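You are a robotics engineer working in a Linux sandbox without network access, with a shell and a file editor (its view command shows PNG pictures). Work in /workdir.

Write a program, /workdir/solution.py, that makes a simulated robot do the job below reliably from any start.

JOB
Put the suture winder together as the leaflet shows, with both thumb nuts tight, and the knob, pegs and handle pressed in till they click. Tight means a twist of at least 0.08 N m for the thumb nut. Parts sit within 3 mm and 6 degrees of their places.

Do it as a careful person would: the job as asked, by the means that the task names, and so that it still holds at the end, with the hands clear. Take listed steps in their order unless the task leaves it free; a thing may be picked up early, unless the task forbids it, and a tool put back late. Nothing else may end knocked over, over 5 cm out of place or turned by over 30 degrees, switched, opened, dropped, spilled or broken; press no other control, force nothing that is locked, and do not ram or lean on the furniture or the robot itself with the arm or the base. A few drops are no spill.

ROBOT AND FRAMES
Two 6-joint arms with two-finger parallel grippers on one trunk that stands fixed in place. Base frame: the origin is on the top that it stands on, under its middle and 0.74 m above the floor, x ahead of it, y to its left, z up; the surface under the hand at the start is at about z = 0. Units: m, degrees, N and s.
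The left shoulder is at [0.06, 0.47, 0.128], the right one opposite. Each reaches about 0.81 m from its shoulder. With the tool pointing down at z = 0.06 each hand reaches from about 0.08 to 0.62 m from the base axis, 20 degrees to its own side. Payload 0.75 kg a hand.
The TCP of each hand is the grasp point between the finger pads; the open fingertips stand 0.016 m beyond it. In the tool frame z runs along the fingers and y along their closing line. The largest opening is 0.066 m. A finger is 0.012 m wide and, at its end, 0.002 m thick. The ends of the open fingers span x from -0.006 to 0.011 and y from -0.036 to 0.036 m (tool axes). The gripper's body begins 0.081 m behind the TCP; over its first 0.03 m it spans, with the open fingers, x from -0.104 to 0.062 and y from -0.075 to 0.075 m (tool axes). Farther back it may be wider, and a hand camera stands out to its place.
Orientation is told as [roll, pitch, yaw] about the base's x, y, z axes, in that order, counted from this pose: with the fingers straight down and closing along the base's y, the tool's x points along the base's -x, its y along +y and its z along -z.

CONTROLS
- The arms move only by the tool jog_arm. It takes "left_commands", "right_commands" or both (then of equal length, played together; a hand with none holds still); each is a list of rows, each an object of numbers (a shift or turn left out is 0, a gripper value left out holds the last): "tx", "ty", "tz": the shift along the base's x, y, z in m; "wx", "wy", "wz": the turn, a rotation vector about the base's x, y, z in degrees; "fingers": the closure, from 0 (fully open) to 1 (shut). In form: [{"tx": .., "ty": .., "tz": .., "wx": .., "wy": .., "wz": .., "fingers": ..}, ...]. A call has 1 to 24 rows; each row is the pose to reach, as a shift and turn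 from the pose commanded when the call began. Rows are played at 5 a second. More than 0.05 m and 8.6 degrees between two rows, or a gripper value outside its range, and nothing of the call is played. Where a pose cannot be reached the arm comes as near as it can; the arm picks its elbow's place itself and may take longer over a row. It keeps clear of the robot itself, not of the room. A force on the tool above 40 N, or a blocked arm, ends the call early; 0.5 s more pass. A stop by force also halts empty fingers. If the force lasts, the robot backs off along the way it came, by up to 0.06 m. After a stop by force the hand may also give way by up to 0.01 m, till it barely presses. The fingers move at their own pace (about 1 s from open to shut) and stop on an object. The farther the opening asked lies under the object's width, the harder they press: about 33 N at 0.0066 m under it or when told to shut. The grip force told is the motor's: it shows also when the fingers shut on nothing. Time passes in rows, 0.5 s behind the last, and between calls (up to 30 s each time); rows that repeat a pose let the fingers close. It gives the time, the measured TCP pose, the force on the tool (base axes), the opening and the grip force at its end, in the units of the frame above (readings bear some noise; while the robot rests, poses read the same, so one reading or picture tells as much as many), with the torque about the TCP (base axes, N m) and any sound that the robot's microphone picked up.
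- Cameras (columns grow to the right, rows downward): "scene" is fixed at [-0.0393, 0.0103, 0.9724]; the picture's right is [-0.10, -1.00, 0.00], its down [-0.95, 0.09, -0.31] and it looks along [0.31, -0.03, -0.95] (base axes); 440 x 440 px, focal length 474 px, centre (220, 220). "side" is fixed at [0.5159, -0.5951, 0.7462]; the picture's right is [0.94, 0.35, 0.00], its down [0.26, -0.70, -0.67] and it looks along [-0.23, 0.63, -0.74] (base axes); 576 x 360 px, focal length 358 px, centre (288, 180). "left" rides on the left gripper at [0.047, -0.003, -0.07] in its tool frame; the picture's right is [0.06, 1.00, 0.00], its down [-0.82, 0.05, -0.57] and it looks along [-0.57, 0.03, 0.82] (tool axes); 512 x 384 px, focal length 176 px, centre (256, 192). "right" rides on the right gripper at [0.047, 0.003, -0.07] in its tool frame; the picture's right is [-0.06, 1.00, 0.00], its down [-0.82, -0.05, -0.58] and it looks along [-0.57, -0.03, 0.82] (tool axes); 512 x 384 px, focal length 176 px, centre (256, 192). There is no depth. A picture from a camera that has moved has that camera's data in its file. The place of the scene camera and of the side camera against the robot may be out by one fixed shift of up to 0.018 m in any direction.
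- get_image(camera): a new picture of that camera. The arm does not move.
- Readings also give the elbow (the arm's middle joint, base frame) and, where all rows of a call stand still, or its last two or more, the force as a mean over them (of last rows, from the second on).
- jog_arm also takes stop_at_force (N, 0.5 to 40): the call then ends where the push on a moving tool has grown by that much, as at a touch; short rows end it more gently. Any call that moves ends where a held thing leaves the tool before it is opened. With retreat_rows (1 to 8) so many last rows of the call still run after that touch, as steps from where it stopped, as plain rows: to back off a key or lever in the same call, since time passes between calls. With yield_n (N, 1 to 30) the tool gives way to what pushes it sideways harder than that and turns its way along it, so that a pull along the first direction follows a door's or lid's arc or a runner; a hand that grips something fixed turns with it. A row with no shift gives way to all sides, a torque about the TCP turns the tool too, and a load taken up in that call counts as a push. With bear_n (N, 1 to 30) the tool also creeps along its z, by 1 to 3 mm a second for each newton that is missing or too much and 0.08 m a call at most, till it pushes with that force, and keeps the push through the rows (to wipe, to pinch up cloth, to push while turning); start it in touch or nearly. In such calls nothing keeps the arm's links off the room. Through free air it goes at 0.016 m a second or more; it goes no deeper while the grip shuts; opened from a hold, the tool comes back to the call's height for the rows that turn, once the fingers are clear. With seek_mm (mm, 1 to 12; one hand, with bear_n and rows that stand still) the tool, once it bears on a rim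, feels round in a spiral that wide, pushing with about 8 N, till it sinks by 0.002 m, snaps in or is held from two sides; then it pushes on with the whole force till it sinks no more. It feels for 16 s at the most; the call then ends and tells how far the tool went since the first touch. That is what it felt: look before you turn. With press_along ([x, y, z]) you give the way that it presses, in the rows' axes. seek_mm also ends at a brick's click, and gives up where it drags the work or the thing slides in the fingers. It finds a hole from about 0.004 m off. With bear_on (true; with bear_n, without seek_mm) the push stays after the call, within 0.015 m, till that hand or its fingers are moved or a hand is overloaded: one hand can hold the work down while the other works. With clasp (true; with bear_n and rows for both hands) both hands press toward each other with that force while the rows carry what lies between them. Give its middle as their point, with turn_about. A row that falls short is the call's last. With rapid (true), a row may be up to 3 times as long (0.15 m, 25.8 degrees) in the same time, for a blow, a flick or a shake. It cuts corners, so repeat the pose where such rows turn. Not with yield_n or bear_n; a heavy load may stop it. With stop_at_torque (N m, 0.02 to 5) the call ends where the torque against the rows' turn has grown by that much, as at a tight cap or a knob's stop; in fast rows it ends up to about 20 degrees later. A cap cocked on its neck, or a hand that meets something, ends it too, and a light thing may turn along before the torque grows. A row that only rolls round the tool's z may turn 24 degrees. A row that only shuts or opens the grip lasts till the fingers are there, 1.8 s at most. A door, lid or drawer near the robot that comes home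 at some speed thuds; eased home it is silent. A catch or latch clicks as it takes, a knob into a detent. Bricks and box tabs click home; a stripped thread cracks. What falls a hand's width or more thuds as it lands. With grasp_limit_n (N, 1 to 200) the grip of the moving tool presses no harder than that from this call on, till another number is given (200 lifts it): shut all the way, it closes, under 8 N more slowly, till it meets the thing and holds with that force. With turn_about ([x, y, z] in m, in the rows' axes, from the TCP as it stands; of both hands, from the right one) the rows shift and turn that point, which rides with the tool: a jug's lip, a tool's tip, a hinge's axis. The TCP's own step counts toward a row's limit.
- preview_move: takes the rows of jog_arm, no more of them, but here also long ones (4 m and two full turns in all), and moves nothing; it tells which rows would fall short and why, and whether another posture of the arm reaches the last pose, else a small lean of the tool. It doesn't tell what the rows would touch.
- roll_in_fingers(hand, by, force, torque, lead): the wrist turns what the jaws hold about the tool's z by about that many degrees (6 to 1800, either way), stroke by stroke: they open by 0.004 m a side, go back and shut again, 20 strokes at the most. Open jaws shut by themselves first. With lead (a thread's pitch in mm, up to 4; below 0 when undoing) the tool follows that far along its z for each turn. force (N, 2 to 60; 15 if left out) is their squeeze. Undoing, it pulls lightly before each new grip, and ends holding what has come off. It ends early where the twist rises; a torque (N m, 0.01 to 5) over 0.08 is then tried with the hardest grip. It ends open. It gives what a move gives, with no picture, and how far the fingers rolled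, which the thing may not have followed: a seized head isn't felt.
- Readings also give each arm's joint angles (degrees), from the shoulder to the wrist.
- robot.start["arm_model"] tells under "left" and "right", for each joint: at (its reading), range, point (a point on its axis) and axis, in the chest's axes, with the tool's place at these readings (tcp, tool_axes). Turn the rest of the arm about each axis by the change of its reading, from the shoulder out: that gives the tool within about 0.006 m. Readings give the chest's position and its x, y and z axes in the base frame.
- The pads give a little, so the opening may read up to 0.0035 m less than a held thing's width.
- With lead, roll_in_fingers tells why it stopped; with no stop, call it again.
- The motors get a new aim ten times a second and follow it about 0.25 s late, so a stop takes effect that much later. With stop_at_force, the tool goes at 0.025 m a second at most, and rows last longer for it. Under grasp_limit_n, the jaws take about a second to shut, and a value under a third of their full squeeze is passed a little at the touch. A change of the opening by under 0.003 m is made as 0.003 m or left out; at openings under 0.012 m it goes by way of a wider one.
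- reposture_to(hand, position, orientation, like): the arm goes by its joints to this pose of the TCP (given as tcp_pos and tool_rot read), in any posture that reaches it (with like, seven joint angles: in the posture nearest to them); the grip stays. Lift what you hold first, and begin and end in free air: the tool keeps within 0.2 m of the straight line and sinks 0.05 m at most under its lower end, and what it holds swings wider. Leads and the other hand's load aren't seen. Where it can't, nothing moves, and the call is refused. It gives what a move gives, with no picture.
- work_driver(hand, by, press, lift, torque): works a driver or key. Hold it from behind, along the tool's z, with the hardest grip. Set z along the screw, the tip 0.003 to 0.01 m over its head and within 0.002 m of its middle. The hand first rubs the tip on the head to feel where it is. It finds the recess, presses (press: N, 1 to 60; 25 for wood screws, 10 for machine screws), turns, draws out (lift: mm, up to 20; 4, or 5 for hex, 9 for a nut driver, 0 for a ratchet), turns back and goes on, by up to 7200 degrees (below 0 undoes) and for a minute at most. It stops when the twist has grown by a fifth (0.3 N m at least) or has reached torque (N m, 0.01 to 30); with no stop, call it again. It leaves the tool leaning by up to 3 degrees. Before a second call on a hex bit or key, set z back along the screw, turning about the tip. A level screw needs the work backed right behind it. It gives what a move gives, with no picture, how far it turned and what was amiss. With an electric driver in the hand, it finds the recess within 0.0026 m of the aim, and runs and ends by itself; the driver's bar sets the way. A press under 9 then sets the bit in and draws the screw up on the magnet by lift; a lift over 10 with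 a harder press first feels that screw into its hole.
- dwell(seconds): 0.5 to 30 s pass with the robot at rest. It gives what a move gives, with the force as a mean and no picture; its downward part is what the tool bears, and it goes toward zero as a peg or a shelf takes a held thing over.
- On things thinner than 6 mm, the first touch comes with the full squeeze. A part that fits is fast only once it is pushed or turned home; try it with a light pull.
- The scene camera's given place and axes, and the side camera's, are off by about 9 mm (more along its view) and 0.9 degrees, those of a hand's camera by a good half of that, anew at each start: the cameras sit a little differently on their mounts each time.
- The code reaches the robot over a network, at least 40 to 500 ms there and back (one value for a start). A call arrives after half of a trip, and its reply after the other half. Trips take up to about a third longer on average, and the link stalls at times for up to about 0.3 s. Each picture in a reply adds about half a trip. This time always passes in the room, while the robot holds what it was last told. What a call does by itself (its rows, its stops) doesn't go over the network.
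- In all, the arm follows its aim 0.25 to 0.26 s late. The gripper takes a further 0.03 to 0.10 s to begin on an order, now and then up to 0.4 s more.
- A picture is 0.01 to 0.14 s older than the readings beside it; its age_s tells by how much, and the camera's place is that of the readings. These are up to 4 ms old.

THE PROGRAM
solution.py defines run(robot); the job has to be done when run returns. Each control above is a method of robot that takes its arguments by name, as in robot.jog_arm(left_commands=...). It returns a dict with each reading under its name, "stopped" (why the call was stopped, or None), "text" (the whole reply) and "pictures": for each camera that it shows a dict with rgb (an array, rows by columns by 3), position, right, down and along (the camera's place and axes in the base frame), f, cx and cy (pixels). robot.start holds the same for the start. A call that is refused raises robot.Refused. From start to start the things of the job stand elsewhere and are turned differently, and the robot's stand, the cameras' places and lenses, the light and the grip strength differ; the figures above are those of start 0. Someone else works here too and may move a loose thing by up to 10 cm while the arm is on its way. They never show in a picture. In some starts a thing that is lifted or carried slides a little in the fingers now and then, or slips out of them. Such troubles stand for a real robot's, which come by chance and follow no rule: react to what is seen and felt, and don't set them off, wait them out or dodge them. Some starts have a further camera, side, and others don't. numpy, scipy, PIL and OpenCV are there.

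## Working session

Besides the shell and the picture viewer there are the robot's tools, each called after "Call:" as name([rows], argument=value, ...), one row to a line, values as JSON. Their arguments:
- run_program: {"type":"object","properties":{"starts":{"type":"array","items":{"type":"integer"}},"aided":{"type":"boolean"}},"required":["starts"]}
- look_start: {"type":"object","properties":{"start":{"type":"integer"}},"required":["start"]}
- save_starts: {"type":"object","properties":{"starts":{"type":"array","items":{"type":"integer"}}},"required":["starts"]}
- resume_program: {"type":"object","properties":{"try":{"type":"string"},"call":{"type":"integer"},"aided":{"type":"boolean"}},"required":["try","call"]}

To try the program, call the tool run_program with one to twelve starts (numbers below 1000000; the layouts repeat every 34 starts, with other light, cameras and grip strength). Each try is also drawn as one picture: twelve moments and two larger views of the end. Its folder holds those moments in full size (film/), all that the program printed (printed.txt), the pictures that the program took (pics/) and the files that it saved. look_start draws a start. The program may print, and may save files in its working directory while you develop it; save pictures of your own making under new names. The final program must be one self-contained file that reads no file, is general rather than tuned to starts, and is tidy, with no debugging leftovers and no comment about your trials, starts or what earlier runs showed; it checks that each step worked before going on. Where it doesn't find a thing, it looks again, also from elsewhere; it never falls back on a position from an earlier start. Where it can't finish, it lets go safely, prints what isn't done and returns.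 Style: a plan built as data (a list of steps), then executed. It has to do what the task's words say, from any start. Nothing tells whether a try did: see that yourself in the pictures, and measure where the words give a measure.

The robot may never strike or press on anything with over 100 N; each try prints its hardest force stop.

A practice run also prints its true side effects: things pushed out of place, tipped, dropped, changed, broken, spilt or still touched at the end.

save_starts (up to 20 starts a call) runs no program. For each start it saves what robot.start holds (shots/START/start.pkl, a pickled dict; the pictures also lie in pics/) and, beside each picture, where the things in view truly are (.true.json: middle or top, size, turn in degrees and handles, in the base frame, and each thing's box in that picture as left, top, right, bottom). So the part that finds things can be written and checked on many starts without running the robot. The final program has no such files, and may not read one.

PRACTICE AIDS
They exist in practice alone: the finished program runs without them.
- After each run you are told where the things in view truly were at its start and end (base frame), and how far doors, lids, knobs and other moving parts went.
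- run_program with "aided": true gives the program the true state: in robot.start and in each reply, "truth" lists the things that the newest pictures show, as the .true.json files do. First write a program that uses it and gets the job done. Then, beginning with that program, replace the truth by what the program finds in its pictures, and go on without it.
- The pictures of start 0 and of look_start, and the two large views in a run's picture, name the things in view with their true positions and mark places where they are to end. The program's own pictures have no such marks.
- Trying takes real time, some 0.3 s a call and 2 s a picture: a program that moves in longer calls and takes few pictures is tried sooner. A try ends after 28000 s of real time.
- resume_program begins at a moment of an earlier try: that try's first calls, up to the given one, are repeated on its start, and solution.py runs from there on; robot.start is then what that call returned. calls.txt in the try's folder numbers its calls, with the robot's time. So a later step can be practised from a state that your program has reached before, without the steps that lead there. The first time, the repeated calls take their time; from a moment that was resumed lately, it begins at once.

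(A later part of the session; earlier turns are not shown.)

```bash
cd /workdir; cat src/h2_find.py src/h3_eyes.py
```

```text
# ---------------------------------------------------------------- finding things

def spins(step, full=360):
    return pose(rotation=rz(np.radians(np.arange(0, full, step))))


@dataclass
class Look:
    """A thing's most telling patch: its paint, radius and middle (mm); and the tilts at which the thing can rest,
    the usual one first, each with the span of turns on the table that look different; and the turn after which
    it looks nearly the same."""
    paint: str
    size: float
    anchor: tuple
    tilts: dict
    twin: float = 360


LOOKS = {
    "base": Look("blue", 100, (0, 0, 14), {0: 360}, 180),
    "leaflet": Look("blue", 30, (80, -71, 44), {0: 360}),
    "rest": Look("wood", 85, (0, 0, 10), {0: 360}, 90),
    "block": Look("wood", 35, (0, 0, 14), {0: 180}),
    "reel": Look("black", 30, (0, 0, 10.5), {90: 180, 0: 1}),
    "axle": Look("black", 11, (0, 0, 61), {80.8: 360, 180: 1}),
    "knob": Look("red", 11, (0, 0, 9), {90: 360, 0: 1, 180: 1}, 180),
    "roller": Look("white", 12, (0, 0, 10), {0: 1, 90: 180}),
    "winding wheel": Look("white", 41, (0, 0, 10), {0: 1}),
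    "crank wheel": Look("red", 36, (0, 0, 10), {0: 1}),
    "nut": Look("brass", 11, (0, 0, 6), {0: 1, 90: 180}),
    "peg": Look("steel", 10, (0, 0, 31), {90: 180}),
    "handle": Look("black", 11, (0, 0, 28), {90: 360}, 180),
}


@functools.cache
def resting(kind, tilt=None):
    """The pose in which a thing rests at a tilt, with its patch over the origin."""
    tilt = next(iter(LOOKS[kind].tilts)) if tilt is None else tilt
    rotation = ry(tilt * DEG)
    lowest = (SHAPES[kind].skin(0.002)[0] @ rotation[2]).min() if tilt else 0
    return pose(-np.r_[(rotation @ LOOKS[kind].anchor)[:2] * MM, lowest], rotation)


NESTS = {
    "reel": ("rest", [at_mm(-10.5, 40, 54.5, ry(90 * DEG))]),
    "axle": ("rest", [at_mm(9, -50, 21.8, ry(-90 * DEG))]),
    "knob": ("rest", [at_mm(40.2, -48.8, 21.5, ry(90 * DEG))]),
    "peg": ("block", [at_mm(x, 0, 7) for x in BLOCK_HOLES]),
}
KEY_HOLES = {"winding wheel": np.array([(-PEG_CIRCLE, 0, 13), (PEG_CIRCLE, 0, 13)]) * MM,
             "crank wheel": np.array([(HANDLE_CIRCLE, 0, 13)]) * MM}


def likeness(hues, paint):
    """How likely hues are for a paint, with room for odd ones."""
    return (1 + misfit(hues, paint) / 6) ** -4.5 / PAINT_SPREAD.prod(1)[paint]


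class Scan:
    """A picture set against all that is expected in it, to find what isn't."""

    def __init__(self, shot, bodies):
        self.shot, self.picture, self.eye = shot, shot.picture, shot.frame()
        self.view, self.hues = inverse(self.eye), hue(shot.picture.smooth)
        pixels = np.mgrid[1:self.picture.size[1]:3, 1:self.picture.size[0]:3][::-1].transpose(1, 2, 0)
        self.rays = self.picture.rays(pixels)
        self.depth, self.paint = np.full(pixels.shape[:2], np.inf), np.full(pixels.shape[:2], PAINT["any"])
        self.expect(bodies)

    def expect(self, bodies):
        depth, paint = (found.reshape(self.depth.shape) for found in cast(bodies, self.rays.reshape(-1, 3)))
        self.paint, self.depth = np.where(depth < self.depth, paint, self.paint), np.minimum(depth, self.depth)

    def at(self, points, margin=0.004):
        """For points in the robot's axes: whether they can be seen, their hues, and the paint expected there."""
        seen = points @ self.view[:3, :3].T + self.view[:3, 3]
        pixels = self.picture.project(seen)
        column, row = np.moveaxis((pixels + 0.5).clip(0, self.picture.size - 1).astype(int), -1, 0)
        behind, depth = self.paint[row // 3, column // 3], self.depth[row // 3, column // 3]
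        visible = (seen[..., 2] > 0.02) & self.picture.inside(pixels, 1) & (seen[..., 2] < depth + margin)
        return visible & (behind != PAINT["mask"]), self.hues[row, column], behind

    def chances(self, points, paints, margin=0.004):
        """The chances that points show the paints, what is expected behind them, or something else; 0 if hidden."""
        visible, hues, behind = self.at(points, margin)
        chances = np.array([likeness(hues, paints), likeness(hues, behind) + 0.3 * likeness(hues, PAINT["table"]),
                            0.5 * likeness(hues, PAINT["any"])])
        return chances * (visible / chances.sum(0))

    def template(self, shape, frame):
        """Points on the face that a shape shows, their paints, and points just outside its outline."""
        local = self.view @ frame
        corners = self.picture.project(carry(local, shape.skin(shape.radius / 4)[0]))
        low, high = (corner.clip(-60, self.picture.size + 60) for corner in (corners.min(0), corners.max(0)))
        step = max(np.sqrt((high - low).prod() / 300), 0.8)
        pixels = np.stack(np.meshgrid(*(np.arange(a - 2.5 * step, b + 3 * step, step) for a, b in zip(low, high))), -1)
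        rays = self.picture.rays(pixels)
        depth, paint = (a.reshape(rays.shape[:2]) for a in cast([(shape, local)], rays.reshape(-1, 3)))
        depth = np.minimum(depth, 9.0)
        near, far = (cv2.erode(depth, np.ones((size, size))) for size in (3, 5))
        inside, halo = (depth < 9) & (paint != PAINT["mask"]), (far < 9) & (near == 9)
        return (carry(self.eye, rays[inside] * depth[inside, None]), paint[inside],
                carry(self.eye, rays[halo] * far[halo, None]))

    def agreement(self, template, moves, lonely):
        """How well a template, moved in each of some ways, agrees with the picture, and how much of it is seen.

        `lonely` is how much it counts that its surroundings look as expected.
        """
        points, paints, halo = template
        if len(points) < 6 or len(halo) < 6:
            return np.zeros((2, len(moves)))
        own, usual, odd = self.chances(carry(moves, points), paints).mean(-1)
        more, _, clutter = self.chances(carry(moves, halo), np.bincount(paints).argmax()).mean(-1)
        return np.array([own - lonely * (more + clutter), own + usual + odd])


class Finder:
    """Searches some pictures for things."""

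    CELL = 0.005

    def __init__(self, world, shots, things):
        self.world, self.sought = world, list(things)
        self.scans = [Scan(shot, world.bodies(shot, things)) for shot in shots]
        self.grid = np.mgrid[tuple(slice(*span, self.CELL) for span in Obstacles.WALLS.T)].transpose(1, 2, 0)
        self.heights = np.zeros(self.grid.shape[:2])
        self.usable = np.min([norm_of(self.grid - shoulder[:2]) for shoulder in SHOULDERS.values()], 0) < 0.75
        for x, y, radius in [(0, 0, 0.05)] + [(x, y, 0.085) for x, y, _ in SHOULDERS.values()]:
            self.usable &= norm_of(self.grid - (x, y)) > radius
        for x, y, _ in SHOULDERS.values():
            self.usable &= norm_of(self.grid - (x - 0.12, y)) > 0.06
        for thing in world.known():
            if thing not in things and not isinstance(thing.parent, Arm):
                self.pile(thing)

    def cells(self, points):
        return tuple(((points[..., :2] - self.grid[0, 0]) / self.CELL + 0.5).astype(int)
                     .clip(0, np.array(self.heights.shape) - 1).T)

    def pile(self, thing):
        if thing.kind == "leaflet":
            local = carry(inverse(thing.frame()), np.dstack([self.grid, 0 * self.heights]))
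            self.usable &= (abs(local[..., :2]) > thing.shape.high[:2]).any(-1)
        else:
            points = thing.points()
            np.maximum.at(self.heights, self.cells(points), points[:, 2])

    def seeds(self, kind, count):
        """Spots where the pictures agree on a patch of the thing's paint and size."""
        look, votes = LOOKS[kind], np.zeros((2, *self.heights.shape))
        points = np.dstack([self.grid, self.heights + carry(resting(kind), np.array(look.anchor) * MM)[2]])
        for scan in self.scans:
            chances = scan.chances(points, PAINT[look.paint], 0.01)
            votes += np.array([chances[0], chances.sum(0)]) / norm_of(points - scan.eye[:3, 3]).clip(0.15)
        votes, size = self.usable * votes[0] / (votes[1] + 1), 0.5 * look.size * MM / self.CELL
        merit = cv2.GaussianBlur(votes, (0, 0), size) - cv2.GaussianBlur(votes, (0, 0), 2.2 * size)
        for _ in range(count):
            best = np.unravel_index(merit.argmax(), merit.shape)
            if merit[best] < 0.015:
                return
            merit[norm_of(self.grid - self.grid[best]) < 2 * look.size * MM] = 0
            yield np.r_[self.grid[best], self.heights[best]]

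    def views(self, shape, frame, count):
        """The scans that show the most of a shape."""
        points = carry(frame, shape.skin(shape.radius / 2)[0])
        merits = [scan.at(points)[0].mean() ** 2 / (norm(points.mean(0) - scan.eye[:3, 3]) + 0.1)
                  for scan in self.scans]
        return [self.scans[k] for k in np.argsort(merits)[::-1][:count] if merits[k] > 0.1]

    def climb(self, kind, frame, scans, reach, swing, lonely=1.0):
        """Shifts and turns a pose on the table to where it agrees best with the scans; gives its score too."""
        templates = [scan.template(SHAPES[kind], frame) for scan in scans]
        middle = pose(carry(frame, np.array(LOOKS[kind].anchor) * MM))
        steps = np.array(list(itertools.product((0, -1, 1), (0, -1, 1), (0, -1, 1) if swing else (0,))))
        move, lonely = np.zeros(3), lonely * np.interp(SHAPES[kind].radius, (0.06, 0.12, 0.25), (1.5, 0.8, 0.2))
        for scale in (0.6, 0.4, 0.25, 0.12):
            tries = move + scale * steps * [reach, reach, swing]
            moves = middle @ pose(tries * [1, 1, 0], rz(tries[:, 2])) @ inverse(middle)
            total, seen = sum(scan.agreement(template, moves, lonely) for scan, template in zip(scans, templates))
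            scores = total / (0.7 * seen + 0.3 * len(scans))
            move, score, best = tries[scores.argmax()], scores.max(), moves[scores.argmax()]
        return score, best @ frame

    def tried(self, kind, frames, lonely=1.0):
        """Scores of poses as they are, give or take a little."""
        return [self.climb(kind, frame, scans, 0.005, 0, lonely) for frame in frames
                if (scans := self.views(SHAPES[kind], frame, 4))]

    def anywhere(self, kind):
        """Scored poses in which a thing may lie about."""
        look, shape, rough, found = LOOKS[kind], SHAPES[kind], [], []
        for spot in self.seeds(kind, 4):
            for order, (tilt, span) in enumerate(look.tilts.items()):
                for frame in pose(spot) @ spins(30, span) @ resting(kind, tilt):
                    scans, swing = self.views(shape, frame, 4), (span > 1) * 15 * DEG
                    if scans:
                        score, frame = self.climb(kind, frame, scans[:2], 0.7 * look.size * MM, swing)
                        rough.append((score - 0.1 * bool(order), 0.1 * bool(order), frame, scans, swing))
        for _, handicap, frame, scans, swing in sorted(rough, key=lambda entry: -entry[0]):
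            if len(found) < 4 and all(norm(difference(frame, other) / np.repeat([shape.radius, 0.8], 3)) > 0.7
                                      for _, other in found):
                for share in (1, 0.4):
                    score, frame = self.climb(kind, frame, scans, 0.4 * share * look.size * MM, share * swing)
                found.append((score - handicap, frame))
        return found

    def merit(self, thing, score, frame):
        """Adds to a pose's score how well its edges fit, and how well the parts that nest in the thing do."""
        scans, doubt = self.views(thing.shape, frame, 3), spread_of(2 + thing.shape.radius / MM / 20, 3)
        fits = [fit(scan.picture, thing.shape, scan.view @ frame, doubt, self.world.bodies(scan.shot, self.sought))
                for scan in scans]
        guests = {other.kind for other in self.sought if NESTS.get(other.kind, ("",))[0] == thing.name}
        nested = [score for kind in guests for score, _ in self.tried(kind, frame @ np.array(NESTS[kind][1]), 0)]
        return score + np.mean([found.plain_share for found in fits] or 0) + 0.3 * sum(nested)

    def keyed(self, thing, frame, scans):
        """The wheel turned so that its holes lie on the dark spots."""
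        frames, darkness = frame @ spins(3), 0
        for scan in scans:
            visible, hues, _ = scan.at(carry(frames, KEY_HOLES[thing.kind]))
            if visible.any():
                contrast = (np.median(hues[visible, 0]) - hues[..., 0]) * visible
                darkness = darkness + contrast.sum(1) / norm(frame[:3, 3] - scan.eye[:3, 3])
        return frames[np.argmax(sum(np.roll(darkness, k) for k in range(-2, 3)))]

    def choose(self, thing, places):
        """The best pose for a thing, at one of some likely places or else anywhere; None if none will do."""
        look, enough = LOOKS[thing.kind], 0.65 if thing.kind == "peg" else 1.2
        taken = [other.middle() for other in self.world.known() if other.kind == thing.kind and other not in self.sought]

        def rated(scored, bonus=0.0):
            return [(self.merit(thing, score, frame) + bonus, frame) for score, frame in scored
                    if score > -0.3 and all(norm(carry(frame, thing.shape.middle) - spot) > 0.012 for spot in taken)]

        found = rated(self.tried(thing.kind, places), 0.3)
        if max([merit for merit, _ in found], default=0) < enough:
            found += rated(self.anywhere(thing.kind))
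        log("find", thing.name, len(self.scans), str([(round(float(score), 2), (carry(f, thing.shape.middle) / MM).round().astype(int).tolist()) for score, f in sorted(found, key=lambda e: -e[0])[:3]]).replace(" ", ""))
        merit, frame = max(found, key=lambda entry: entry[0], default=(0, None))
        if merit < min(enough, 0.8):
            return None
        if look.twin < 360 and carry(frame, thing.shape.middle)[2] < thing.shape.radius + 0.002:
            pivot = pose(carry(frame, np.array(look.anchor) * MM))
            found = rated(self.tried(thing.kind, pivot @ spins(look.twin) @ inverse(pivot) @ frame))
            log("  twins", [round(float(m), 2) for m, _ in found])
            frame = max(found, key=lambda entry: entry[0], default=(0, frame))[1]
        return frame

    def find(self, thing, places=()):
        """Looks for a thing, first where it was, at the given places and in its nests; believes it if it is there."""
        host, nests = NESTS.get(thing.kind, ("base", []))
        nests = [self.world.things[host].frame() @ nest for nest in nests]
        frame = self.choose(thing, [thing.frame()] * thing.known + list(places) + nests)
        if frame is None:
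            return False
        self.sought.remove(thing)
        scans = self.views(thing.shape, frame, 4)
        slack = 2 + thing.shape.radius / MM / 20
        thing.put(None, frame, spread_of((slack, slack, 0.3), (0.1, 0.1, 4)))
        self.refine(thing, scans)
        if thing.kind in KEY_HOLES:
            thing.put(None, self.keyed(thing, thing.frame(), scans), spread_of((1, 1, 0.3), (0.1, 0.1, 4)))
            self.refine(thing, scans[:2])
        self.pile(thing)
        for scan in self.scans:
            scan.expect([(thing.shape, scan.view @ thing.frame())])
        return True

    def refine(self, thing, scans):
        for scan in scans:
            self.world.measure(scan.shot, thing)

    def calibrate(self):
        """Learns the arms' errors and the cameras' mounts from how the base looks in each picture."""
        world, base = self.world, self.world.things["base"]
        scans, guesses = self.views(base.shape, base.frame(), len(self.scans)), []
        for scan in scans:
            frame = base.frame()
            for reach, swing in ((0.06, 10 * DEG), (0.02, 4 * DEG)):
                _, frame = self.climb("base", frame, [scan], reach, swing)
            guesses.append(scan.view @ frame)
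        for _ in range(2):
            for arm in world.arms.values():
                arm.forget()
            base.put(None, base.frame(), spread_of((30, 30, 0.1), (0.05, 0.05, 5)))
            for scan in self.scans:
                world.measure_fingers(scan.shot)
            seen = set()
            for k, shot in enumerate(scan.shot for scan in scans):
                found = world.outline_fit(shot, base, shot.frame() @ guesses[k])
                good = world.believe(shot, base, found, 0.6)
                guesses[k] = found.frame if good else inverse(shot.frame()) @ base.frame()
                seen |= {shot.arm} if good else set()
        return seen


# ---------------------------------------------------------------- looking about

# Points on the left half of the table (x, y) and the way the camera faces there; the right arm mirrors them.
SWEEPS = (((0.52, 0.27, 0), (0.3, 0.27, 0), (0.08, 0.25, 0), (0.15, 0.02, -90), (0.42, 0.02, -90)),
          ((0.45, 0.42, 60), (0.3, 0.1, 180), (0.0, 0.2, -150), (-0.17, 0.3, -130), (-0.15, 0.1, -120)))
BASE_VIEWS = ((-90, 0), (0, 30), (170, 15), (60, 30))
SURVEY_RANGE, BASE_RANGE, CLOSE_RANGE = 0.42, 0.25, 0.16


class Eyes:
    def __init__(self, world):
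        self.world, self.things, self.arms = world, world.things, list(world.arms.values())

    def view(self, arm, point, distance, facing=None, lean=15):
        """A list with the picture of a point from some distance; empty if the arm can't get there."""
        facing = None if facing is None else facing * SIDES[arm.hand] * DEG
        posture = self.world.viewpoint(arm, point, distance, facing, lean * DEG)
        if posture is None:
            return []
        try:
            self.world.bring(arm, posture, FULL_OPENING)
        except Trouble as trouble:
            print(f"Skipping a view: {trouble}.")
            return []
        return [self.world.shoot(arm)]

    def sweep(self, spots):
        return [shot for arm in self.arms for x, y, facing in spots
                for shot in self.view(arm, np.array([x, y * SIDES[arm.hand], 0]), SURVEY_RANGE, facing, 0)]

    def close_view(self, point, distance=CLOSE_RANGE, **options):
        for arm in sorted(self.arms, key=lambda arm: norm(point - SHOULDERS[arm.hand])):
            if shots := self.view(arm, point, distance, **options):
                return shots
        return []

    def search(self, shots, names):
        """Looks for things in some pictures; gives the names of those that aren't there."""
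        finder = Finder(self.world, shots, [self.things[name] for name in names])
        return [name for name in names if not finder.find(self.things[name])]

    def look_round(self):
        """Finds the base, calibrates both arms on it, and finds everything else."""
        world, base = self.world, self.things["base"]
        for arm in self.arms:
            tool = arm.frame()
            arm.take_aim(backward(arm.hand, shifted(tool, max(0.33 - tool[2, 3], 0) * EZ)))
        shots, sweeps = self.sweep(SWEEPS[0]), list(SWEEPS[1:])

        def insist(names):
            while (names := self.search(shots, names)) and sweeps:
                shots.extend(self.sweep(sweeps.pop()))
            return names

        if insist(["base"]):
            raise Trouble("the base is nowhere to be seen")
        Finder(world, shots, [base]).calibrate()
        insist(["leaflet"])
        shots += [shot for arm in self.arms for facing, lean in BASE_VIEWS
                  for shot in self.view(arm, base.middle(), BASE_RANGE, facing, lean)]
        if len(Finder(world, shots, [base]).calibrate()) < len(self.arms):
            raise Trouble("the hand cameras can't make out the base")
        for name in insist([name for name in THINGS if name != "base"]):
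            print(f"The {name} hasn't been seen yet.")

    def glance(self, arm):
        """Takes a picture and checks the calibration on the landmarks in it; gives those that are in place too."""
        shot = self.world.shoot(arm)
        landmarks = [self.things[name] for name in LANDMARKS if self.things[name].known]
        return shot, [thing for thing in landmarks if self.world.measure(shot, thing)]

    def moved(self, shot):
        """Names of the large things that fill a good part of a picture and don't lie on its edges."""
        names = []
        for thing in (self.things[name] for name in (*LANDMARKS, "leaflet") if self.things[name].known):
            found = self.world.outline_fit(shot, thing)
            if found.points > 80 and found.share < 0.3:
                names.append(thing.name)
        return names

    def find_holes(self, wheel):
        """Looks how a wheel on its stud is turned."""
        shots = self.close_view(wheel.middle())
        finder = Finder(self.world, shots, [wheel])
        if shots:
            frame = nearest_turn(wheel.kind, finder.keyed(wheel, wheel.frame(), finder.scans), wheel.frame())
            wheel.put(wheel.parent, frame, spread_of(0.3, (0.2, 0.2, 4)))
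        if not (shots and self.world.measure(shots[0], wheel)):
            raise Trouble(f"the {wheel.name} isn't on its stud")

    def locate(self, thing, places=()):
        """Makes sure where a thing is: looks closely where it was, then round that spot, then all over."""
        def spot():
            return thing.middle().clip(None, [1, 1, 0.07])

        wider = [lambda: [shot for arm in self.arms for shot in self.view(arm, spot(), 0.3, lean=0)] * thing.known,
                 lambda: self.close_view(spot(), 0.22, facing=-90, lean=30) + self.close_view(spot(), 0.22, facing=90, lean=30)]
        wider += [functools.partial(self.sweep, spots) for spots in SWEEPS]
        shots = []
        for _ in range(4):
            if thing.known:
                aimed = spot()
                shots = shots + self.close_view(aimed)
                for shot in shots[-1:]:
                    self.search([shot], self.moved(shot)) if self.moved(shot) else None
                if Finder(self.world, shots[-1:], [thing]).find(thing, places):
                    if norm(spot() - aimed) < 0.05:
                        return
                    continue
            while wider:
                shots += wider.pop(0)()
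                if Finder(self.world, shots, [thing]).find(thing, places):
                    break
            else:
                break
        raise Trouble(f"the {thing.name} is nowhere to be seen")
```

```bash
cd /workdir; cat src/i_grip.py src/k_plan.py dev/lib.py dev/harness.py dev/main.py tools/ed.py dev/calls.py dev/cmp.py dev/show.py
```

```text
# ---------------------------------------------------------------- choosing how to hold a part

@dataclass(eq=False)
class Grip:
    """A part's pose in the tool's axes, and its width between the fingers."""
    hold: np.ndarray
    width: float


def grips(height, width, slants, depth=None, step=360):
    """Grips over a part's diameter, with its axis slanted against the fingers.

    The middles of the fingertips stand at `height` on the axis, or beside it so that they reach `depth` past it.
    """
    found = []
    for slant in sorted({sign * slant * DEG for slant in slants for sign in (-1, 1)}):
        beside = 0 if depth is None else np.sign(slant) * (depth - 5 * np.cos(slant))
        hold = pose(FINGERTIP, ry(slant) @ TOOL_DOWN) @ at_mm(-beside, 0, -height)
        found += [Grip(hold @ spin, width * MM) for spin in spins(step)]
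    return found


GRIPS = {
    "reel": [Grip(at_mm(3, 0, 43, rx(side * 90 * DEG)) @ at_mm(0, 0, -10.5), 21 * MM) for side in (-1, 1)],
    "axle": grips(61.5, 24, (40, 50, 60, 70), depth=3),
    "knob": grips(8.5, 24, (40, 50, 60, 70, 85), depth=4.5),
    "roller": grips(4, 24, (0, 15)) + grips(5.5, 24, (30, 45)),
    "winding wheel": grips(18, 26, (0, 15, 30), step=20),
    "crank wheel": grips(18, 26, (0, 15, 30), step=20),
    "nut": grips(4.5, 22, (0, 15, 30, 45)),
    "peg": grips(18, 7, (0, 15), depth=5) + grips(24, 7, (30, 45), depth=5) + grips(36, 7, (45, 55), depth=2.5),
    "handle": grips(26, 16, (45, 52, 60, 85), depth=5.5),
}
SCREWING = Grip(at_mm(0, 0, 18.5, TOOL_DOWN), 22 * MM)
TURNS = {kind: spins({"winding wheel": 180, "crank wheel": 360}.get(kind, 10)) for kind in GRIPS}


def strain(postures, tools):
    """How awkward postures are: the tool far from upright, or joints near their limits."""
    near = np.exp(-np.minimum(postures - LOWEST, HIGHEST - postures).clip(0) / (10 * DEG)) @ [1, 1, 2, 1, 1, 0.5]
    return np.arccos(-tools[..., 2, 2].clip(-1, 1)) ** 2 + near + 0.1 * abs(postures[..., 3])


@dataclass(eq=False)
class Stance:
    """An arm's way to hold a part at a site; `away` leads from there to where the hand hovers."""
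    arm: Arm
    grip: Grip
    tool: np.ndarray
    away: np.ndarray
    cost: float

    def hover(self):
        return backward(self.arm.hand, shifted(self.tool, self.away))


class Site:
    """Where a part is to be taken or left, with the obstacles for each arm that may do it.

    With no `away`, the hand comes along its fingers.
    """

    def __init__(self, kind, frame, obstacles, slack, away=None):
        self.kind, self.frame, self.obstacles, self.slack, self.away = kind, frame, obstacles, slack, away
        self.choices, self.best = functools.cache(self.choices), functools.cache(self.best)

    def choices(self, arm, grip):
        """Tool poses, ways out, postures and costs for each turn round the part's axis, whatever is in the way."""
        tools = self.frame @ TURNS[self.kind] @ inverse(grip.hold)
        aways = np.broadcast_to(-0.045 * tools[:, :3, 2] if self.away is None else self.away, (len(tools), 3))
        postures = backward(arm.hand, shifted(tools[:, None], aways[:, None] * np.c_[[0, 0.3, 0.65, 1]]))
        usable = (leeway(postures).min(1) > 2 * DEG) & (abs(np.diff(postures, axis=1)).max((1, 2)) < 0.6)
        return tools, aways, postures, np.where(usable, strain(postures, tools[:, None]).mean(1), np.inf)

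    def bound(self, arm, grip):
        return self.choices(arm, grip)[3].min()

    def best(self, arm, grip):
        tools, aways, postures, costs = self.choices(arm, grip)
        balls, obstacles = hand_balls(grip.width + 2 * self.slack), self.obstacles[arm]
        best = Stance(arm, grip, None, None, np.inf)
        for k in np.argsort(costs):
            if costs[k] + 0.1 >= best.cost:
                break
            middles, radii = arm_balls(arm.hand, postures[k], balls)
            fingers = radii < 0.011
            far = obstacles.gaps(middles[:, ~fingers], radii[~fingers]).min()
            if far < 3 * MM:
                continue
            shut = carry(tools[k], hand_balls(grip.width)[fingers[:len(balls)], :3])
            near = obstacles.gaps(np.stack([shut, *middles[:2, fingers]]), radii[fingers]).min()
            cost = costs[k] + 1.5 * np.exp(-near / (2 * MM)) + 3 * np.exp(-far / (5 * MM))
            if near > 0.3 * MM and cost < best.cost:
                best = Stance(arm, grip, tools[k], aways[k], cost)
        return best


def best_carry(source, target, worst=np.inf):
    """The cost of the easiest way to carry a part from one site to another, and its two stances."""
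    bounds = {choice: source.bound(*choice) + target.bound(*choice)
              for choice in itertools.product(target.obstacles, GRIPS[target.kind])}
    best = (np.inf, None, None)
    for choice in sorted(bounds, key=bounds.get):
        if bounds[choice] >= worst:
            break
        first = source.best(*choice)
        if first.cost + target.bound(*choice) < worst and first.cost + target.best(*choice).cost < worst:
            worst = first.cost + target.best(*choice).cost
            best = (worst, first, target.best(*choice))
    return best


# ---------------------------------------------------------------- the plan

# The leaflet's steps in order: what is done, to which part, and how.
PLAN = (
    ("mount", "reel", {}),
    ("mount", "axle", {}),
    ("mount", "knob", {"clicks": True, "backed": "axle"}),
    ("mount", "roller", {}),
    ("mount", "winding wheel", {}),
    ("mount", "crank wheel", {}),
    ("mount", "first nut", {}),
    ("tighten", "first nut", {}),
    ("mount", "second nut", {}),
    ("tighten", "second nut", {}),
    ("mount", "handle", {"clicks": True}),
    ("mount", "first peg", {"clicks": True}),
    ("mount", "second peg", {"clicks": True}),
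)


def let_go(fitter):
    """Sets down whatever is still held and takes both hands clear."""
    for arm in fitter.arms:
        try:
            if arm.held:
                fitter.put_down(arm.held)
            fitter.world.park(arm)
        except Trouble as trouble:
            print(f"The {arm.hand} hand isn't clear: {trouble}.")


def run(robot):
    fitter, to_do = Fitter(World(robot)), list(PLAN)
    try:
        fitter.eyes.look_round()
        while to_do:
            action, name, options = to_do[0]
            getattr(fitter, action)(name, **options)
            print(f"Done: {action} the {name}.")
            to_do.pop(0)
    except Trouble as trouble:
        print(f"Giving up: {trouble}.")
        print("Not done: " + ", ".join(f"{action} the {name}" for action, name, _ in to_do) + ".")
    let_go(fitter)
import pickle,sys,time,glob,os
sys.path.insert(0,'/workdir/tools')
from sheet import sheet
from tr import truth
for f in sorted(glob.glob('/workdir/src/*.py'),key=lambda f:(lambda b:b[0]+(b[1] if b[1]!='_' else '0'))(os.path.basename(f))): exec(compile(open(f).read(),f,'exec'))
np.set_printoptions(precision=2,suppress=True,linewidth=200)
U6=np.array([MM]*3+[DEG]*3)
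def rd(o,n): return pose(o[n+'_tcp_pos'],Rotation.from_euler('xyz',o[n+'_tool_rot'],degrees=True).as_matrix()@TOOL_DOWN)
def draw(p,bodies,z=2,crop=None,which=None,reach=3):
    im=cv2.resize(p.rgb.astype(np.uint8),None,fx=z,fy=z,interpolation=cv2.INTER_CUBIC)
    for sh,T in (which or bodies):
        if sh is SHAPES['table'] or isinstance(sh,Balls): continue
        o=Outline(p,sh,T,bodies,reach)
        if not len(o.points): continue
        for u,n,ee in zip(o.pixels,o.normals,o.errors(np.zeros(len(o.points)))):
            c=(0,255,0) if abs(ee)<0.7 else (255,160,0) if abs(ee)<100 else (255,0,255)
            P=lambda u:tuple((((u+.5)*z-.5)*16).astype(int))
            if .7<abs(ee)<100: cv2.line(im,P(u),P(u-n*ee),c,1,cv2.LINE_AA,4)
            cv2.circle(im,P(u),14,c,-1,cv2.LINE_AA,4)
    if crop is not None: im=im[crop[1]*z:crop[3]*z,crop[0]*z:crop[2]*z]
    return np.ascontiguousarray(im)
KIND={'winder base':'base','yellow line reel':'reel','reel axle':'axle','guide roller':'roller','winding wheel':'winding wheel','crank wheel':'crank wheel','axle knob':'knob','thumb nut':'nut','winding peg':'peg','crank handle':'handle','peg block':'block','leaflet':'leaflet','spool rest':'rest'}
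def true_frames(TR):
    """start poses from a truth list -> {name: frame}"""
    out={};rest=[t for t in TR if t['name']=='spool rest']
    for t in TR:
        k=KIND[t['name']];R=rz(t['yaw']*DEG)
        if k in('reel','axle','knob'): R=rz(rest[0]['yaw']*DEG)@ry((-90 if k=='axle' else 90)*DEG)
        if k=='handle': R=R@rx(-90*DEG)
        T=pose(t['centre']-R@SHAPES[k].middle,R)
        if k in('base','rest','block','leaflet'): T=pose((*t['centre'][:2],0),R)
        out[[n for n in THINGS if THINGS[n]==k and n not in out][0]]=T
    return out
# dev only: call counting, state snapshots, truth seeding
class Proxy:
    def __init__(s,r,n=0): s.r=r;s.n=n;s.start=r.start;s.Refused=r.Refused;s.log=[];s.tag='';s.time=0
    def __getattr__(s,k):
        f=getattr(s.r,k)
        def g(**a):
            s.n+=1;o=f(**a);s.last=o;s.time=o.get('time',s.time)
            s.log.append((s.n,s.tag,k,a,{x:y for x,y in o.items() if x not in('pictures',)}));return o
        return g
def get_state(w):
    nm=lambda p:None if p is None else getattr(p,'name',None) or p.hand
    return dict(n=w.robot.n,cov=w.belief.covariance.copy(),things={n:(t.known,nm(t.parent),t.local.copy(),{k:v for k,v in vars(t).items() if isinstance(v,(bool,int,float,str))}) for n,t in w.things.items()},
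        arms={n:dict(err=a.errors.angles.copy(),play=a.play.angles.copy(),cam=a.camera.local.copy(),held=nm(a.held),rest={k:getattr(a,k) for k in('joints','aim','opening','told_mount','extra_lags','gains')}) for n,a in w.arms.items()})
def set_state(w,S):
    look={**w.things,**w.arms,None:None};w.belief.covariance=S['cov'].copy()
    for n,(k,p,l,x) in S['things'].items(): t=w.things[n];vars(t).update(x);t.known,t.parent,t.local=k,look[p],l.copy()
    for n,d in S['arms'].items():
        a=w.arms[n];a.errors.angles=d['err'].copy();a.play.angles=d['play'].copy();a.camera.local=d['cam'].copy();a.held=look[d['held']]
        for k,v in d['rest'].items(): setattr(a,k,v.copy() if hasattr(v,'copy') else v)
    w.robot.n=S['n']
def snap(w,tag):
    pickle.dump(get_state(w),open(f'state_{tag}.pkl','wb'));open('snaps.txt','a').write(f'{tag}@{w.robot.n} ')
def resumed(robot,path,start):
    r=Proxy(robot);r.start=pickle.load(open(f'/workdir/shots/{start%34}/start.pkl','rb'));w=World(r);set_state(w,pickle.load(open(path,'rb')));return w
SHOTS=[]
_shoot=World.shoot
def shoot_logged(self,arm):
    sh=_shoot(self,arm)
    if isinstance(self.robot,Proxy): SHOTS.append((self.robot.tag,arm.hand,sh.picture.rgb.astype(np.uint8),sh.picture.told,sh.picture.f,get_state(self)))
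    return sh
World.shoot=shoot_logged
def save_logs(w): pickle.dump(dict(shots=SHOTS,calls=w.robot.log),open('log.pkl','wb'))
def start_no(): return int(os.getcwd().split('start')[-1].split('_')[0])
def seed_truth(w,s):
    TF=true_frames(truth(s%34))
    for n,T in TF.items(): w.things[n].put(None,T,spread_of((.5,.5,.1),(.05,.05,.5)))
    if 'leaflet' not in TF: w.things['leaflet'].put(None,at_mm(-300,0,0,rz(90*DEG)),spread_of(1,1))
    B=w.things['block'].frame()
    if 'first peg' not in TF: w.things['first peg'].put(None,B@at_mm(0,0,7),spread_of(1,1))
    if 'second peg' not in TF:
        x=carry(inverse(B),w.things['first peg'].middle())[0]
        w.things['second peg'].put(None,B@at_mm(0 if abs(x)>.02 else -45,0,7),spread_of(1,1))
def old_shot(entry):
    """(world, shot) as they were when a logged picture was taken"""
    tag,hand,rgb,told,f,S=entry;fk=Fake(0);w=World(Proxy(fk));set_state(w,S)
    data=dict(rgb=rgb,f=f,cx=256,cy=192,position=told[:3,3],right=told[:3,0],down=told[:3,1],along=told[:3,2])
    a=w.arms[hand];p=Picture(data);p.balance(a.gains);return w,Shot(a,p,a.joints,a.opening,w.robot_parts(a))
exec(open('/workdir/dev/fake.py').read())
def begin(robot):
    w=World(Proxy(robot))
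    for a in w.arms.values(): a.take_aim(np.r_[a.joints[0],PARKED[a.hand][1:5],a.joints[5]])
    for a in w.arms.values(): w.park(a)
    seed_truth(w,start_no())
    for a in w.arms.values():
        sg=SIDES[a.hand]
        for k,(f,lean) in enumerate(((-90,0),(0,30),(170,15),(60,30))):
            q=w.viewpoint(a,w.things['base'].middle(),.25,f*sg*DEG,lean*DEG)
            if q is None: continue
            w.travel(a,q);sh=w.shoot(a);w.measure_fingers(sh);w.measure(sh,w.things['base'])
        w.park(a)
    return w
def brief(o,h):
    return '%s F%s op%.1f ff%.0f | %s'%((np.array(o[h+'_tcp_pos'])*1000).round(1),np.array(o.get(h+'_mean force',o[h+'_force'])).round(1),o[h+'_opening']*1000,o[h+'_finger_force'],o['stopped'])
def log(*a): print(' '.join(str(round(float(x),2) if isinstance(x,float) else x) for x in a).replace('np.float64',''))
def state(h,t,tag=''):
    a=t.parent;s,o=h.progress(t);print(tag,'short %.1f off %.1f'%(s/MM,o/MM),'F',a.force.round(0),'op %.1f'%(a.opening/MM),a.reply['stopped'] or '')
def said(a):
    T=a['text'];print('   >>',' | '.join(l for l in T.split('\n') if not any(k in l[:24] for k in('left_','right_','chest','joints allow','stops so far')))[:520])
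MOVES=[]
_follow=Arm.follow
def follow_logged(self,postures,pace=.04,opening=None,learn=True):
    j0,a0,x0=self.joints.copy(),self.aim.copy(),self.extra_lags.copy();want=np.atleast_2d(postures)-self.errors.angles-self.play.angles
    _follow(self,postures,pace,opening,learn)
    if learn: MOVES.append(dict(hand=self.hand,j0=j0,a0=a0,want=want,j1=self.joints.copy(),a1=self.aim.copy(),pace=pace,x0=x0,n=self.robot.n if isinstance(self.robot,Proxy) else 0))
Arm.follow=follow_logged
def save_logs(w): pickle.dump(dict(shots=SHOTS,calls=w.robot.log,moves=MOVES),open('log.pkl','wb'))

def tru(w,name):
    k=THINGS[name];T=[t for t in w.robot.last.get('truth',[]) if KIND[t['name']]==k]
    if not T: return None
    t=min(T,key=lambda t:norm(np.array(t['centre'])-w.things[name].middle()));return carry(inverse(w.things['base'].frame()),t['centre'])/MM,t.get('yaw')

import builtins
def to_file():
    F=open('dev.txt','w',buffering=1)
    def pr(*a,**k):
        t=' '.join(map(str,a));F.write(t+'\n')
        if t.startswith(('Mishap','Giving','Not done','Traceback','calls','Skipping','The ')): builtins.print(t)
    globals()['print']=pr
import traceback
_run=run
_World=World
LAST={}
def run(robot):
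    to_file();r=Proxy(robot);t0=time.time()
    class W(_World):
        def __init__(s,rb): super().__init__(rb);LAST['w']=s
    globals()['World']=W
    for m in('mount','tighten'):
        def wrap_(f):
            def g(self,name,**k):
                r.tag=name;log('==',f.__name__,name,'call',r.n,'shot',len(SHOTS),'t %.0f'%r.time,'real %.0f'%(time.time()-t0));snap(self.world,f.__name__[0]+'_'+name.replace(' ','_'))
                f(self,name,**k)
            return g
        setattr(Fitter,m,wrap_(getattr(Fitter,m)))
    try: _run(r)
    except Exception: print(traceback.format_exc()[-1500:])
    finally:
        save_logs(LAST['w']);print('calls',r.n,'shots',len(SHOTS),'real %.0f cpu %.0f'%(time.time()-t0,time.process_time()))
if os.path.exists('/workdir/dev/opts.py'): exec(open('/workdir/dev/opts.py').read())
def sub(p,*pairs):
    p='/workdir/src/'+p if not p.startswith('/') else p
    s=open(p).read()
    for a,b in pairs:
        if isinstance(a,tuple): i=s.index(a[0]);j=s.index(a[1],i) if a[1] else len(s);s=s[:i]+b+s[j:]
        else:
            assert a in s,(p,a);s=s.replace(a,b)
    open(p,'w').write(s)
# usage: calls.py run first last [hand]
exec(open('/workdir/dev/lib.py').read())
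L=pickle.load(open(f'/workdir/runs/{sys.argv[1]}/log.pkl','rb'));a,b=int(sys.argv[2]),int(sys.argv[3])
for n,tag,k,args,o in L['calls']:
    if a<=n<=b:
        hs=[h for h in SIDES if h+'_commands' in args or args.get('hand')==h]
        if k=='get_image': print(n,'image',args['camera']);continue
        for h in hs:
            R=args.get(h+'_commands',[{}]);r=R[-1]
            print(n,k[:4],h[0],len(R),(np.array([r.get(x,0) for x in ROW_KEYS])/[MM,MM,MM,1,1,1]).round(1),r.get('fingers','') and round(r['fingers'],2),'->',(np.array(o[h+'_tcp_pos'])/MM).round(1),np.round(o[h+'_tool_rot'],0),'F',np.round(o[h+'_force'],0),'op%.1f'%(o[h+'_opening']/MM),'t%.0f'%o['time'],o.get('heard',''),(o['stopped'] or '')[:70])
# usage: cmp.py run name first last : estimate (before the shot is used) minus truth, both relative to the base
exec(open('/workdir/dev/lib.py').read());exec(open('/workdir/dev/harness.py').read())
L=pickle.load(open(f'/workdir/runs/{sys.argv[1]}/log.pkl','rb'));name=sys.argv[2];C={c[0]:c for c in L['calls']}
for i in range(int(sys.argv[3]),min(int(sys.argv[4])+1,len(L['shots']))):
    e=L['shots'][i];w,sh=old_shot(e);t=w.things[name];TR=C[e[5]['n']][4].get('truth',[])
    T=[x for x in TR if KIND[x['name']]==t.kind];B=[x for x in TR if x['name']=='winder base']
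    if not T: print(i,'not in view');continue
    x=min(T,key=lambda x:norm(np.array(x['centre'])-t.middle()))
    print(i,e[5]['n'],e[1][0],getattr(t.parent,'hand',None),'true',np.array(x['centre'])/MM,x['yaw'],'est-true',(t.middle()-x['centre'])/MM,'base est-true',B and (w.things['base'].middle()-B[0]['centre'])/MM,'axis',t.frame()[:3,2])
# usage: show.py run 'tag:thing:half:index,...' -> tmp/a.png
exec(open('/workdir/dev/lib.py').read());exec(open('/workdir/dev/harness.py').read())
L=pickle.load(open(f'/workdir/runs/{sys.argv[1]}/log.pkl','rb'));ims=[];lab=[];S=L['shots']
if len(sys.argv)<3: print([(i,e[0],e[1][0]) for i,e in enumerate(S)]);sys.exit()
for spec in sys.argv[2].split(','):
    i,name,half,*raw=spec.split(':');half=int(half);w,sh=old_shot(S[int(i)]);t=w.things[name];r=w.outline_fit(sh,t)
    c=sh.picture.project(carry(inverse(sh.frame()),t.middle())).astype(int).clip(half,[512-half,384-half]) if half<192 else np.array([256,192]);z=int(np.ceil(180/half))
    B=w.bodies(sh);im=draw(sh.picture,B,z,(c[0]-half,c[1]-half,c[0]+half,c[1]+half),[(SHAPES['table'],None)] if raw==['r'] else B if raw==['a'] else [(t.shape,inverse(sh.frame())@t.frame())])
    ims.append(cv2.resize(im,(360,360),interpolation=cv2.INTER_AREA));lab.append(f'{i} {name} '+(f'{r.share:.2f} {r.points}' if r else 'none'))
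sheet(ims,'/workdir/tmp/a.png',min(4,len(ims)),lab)
```

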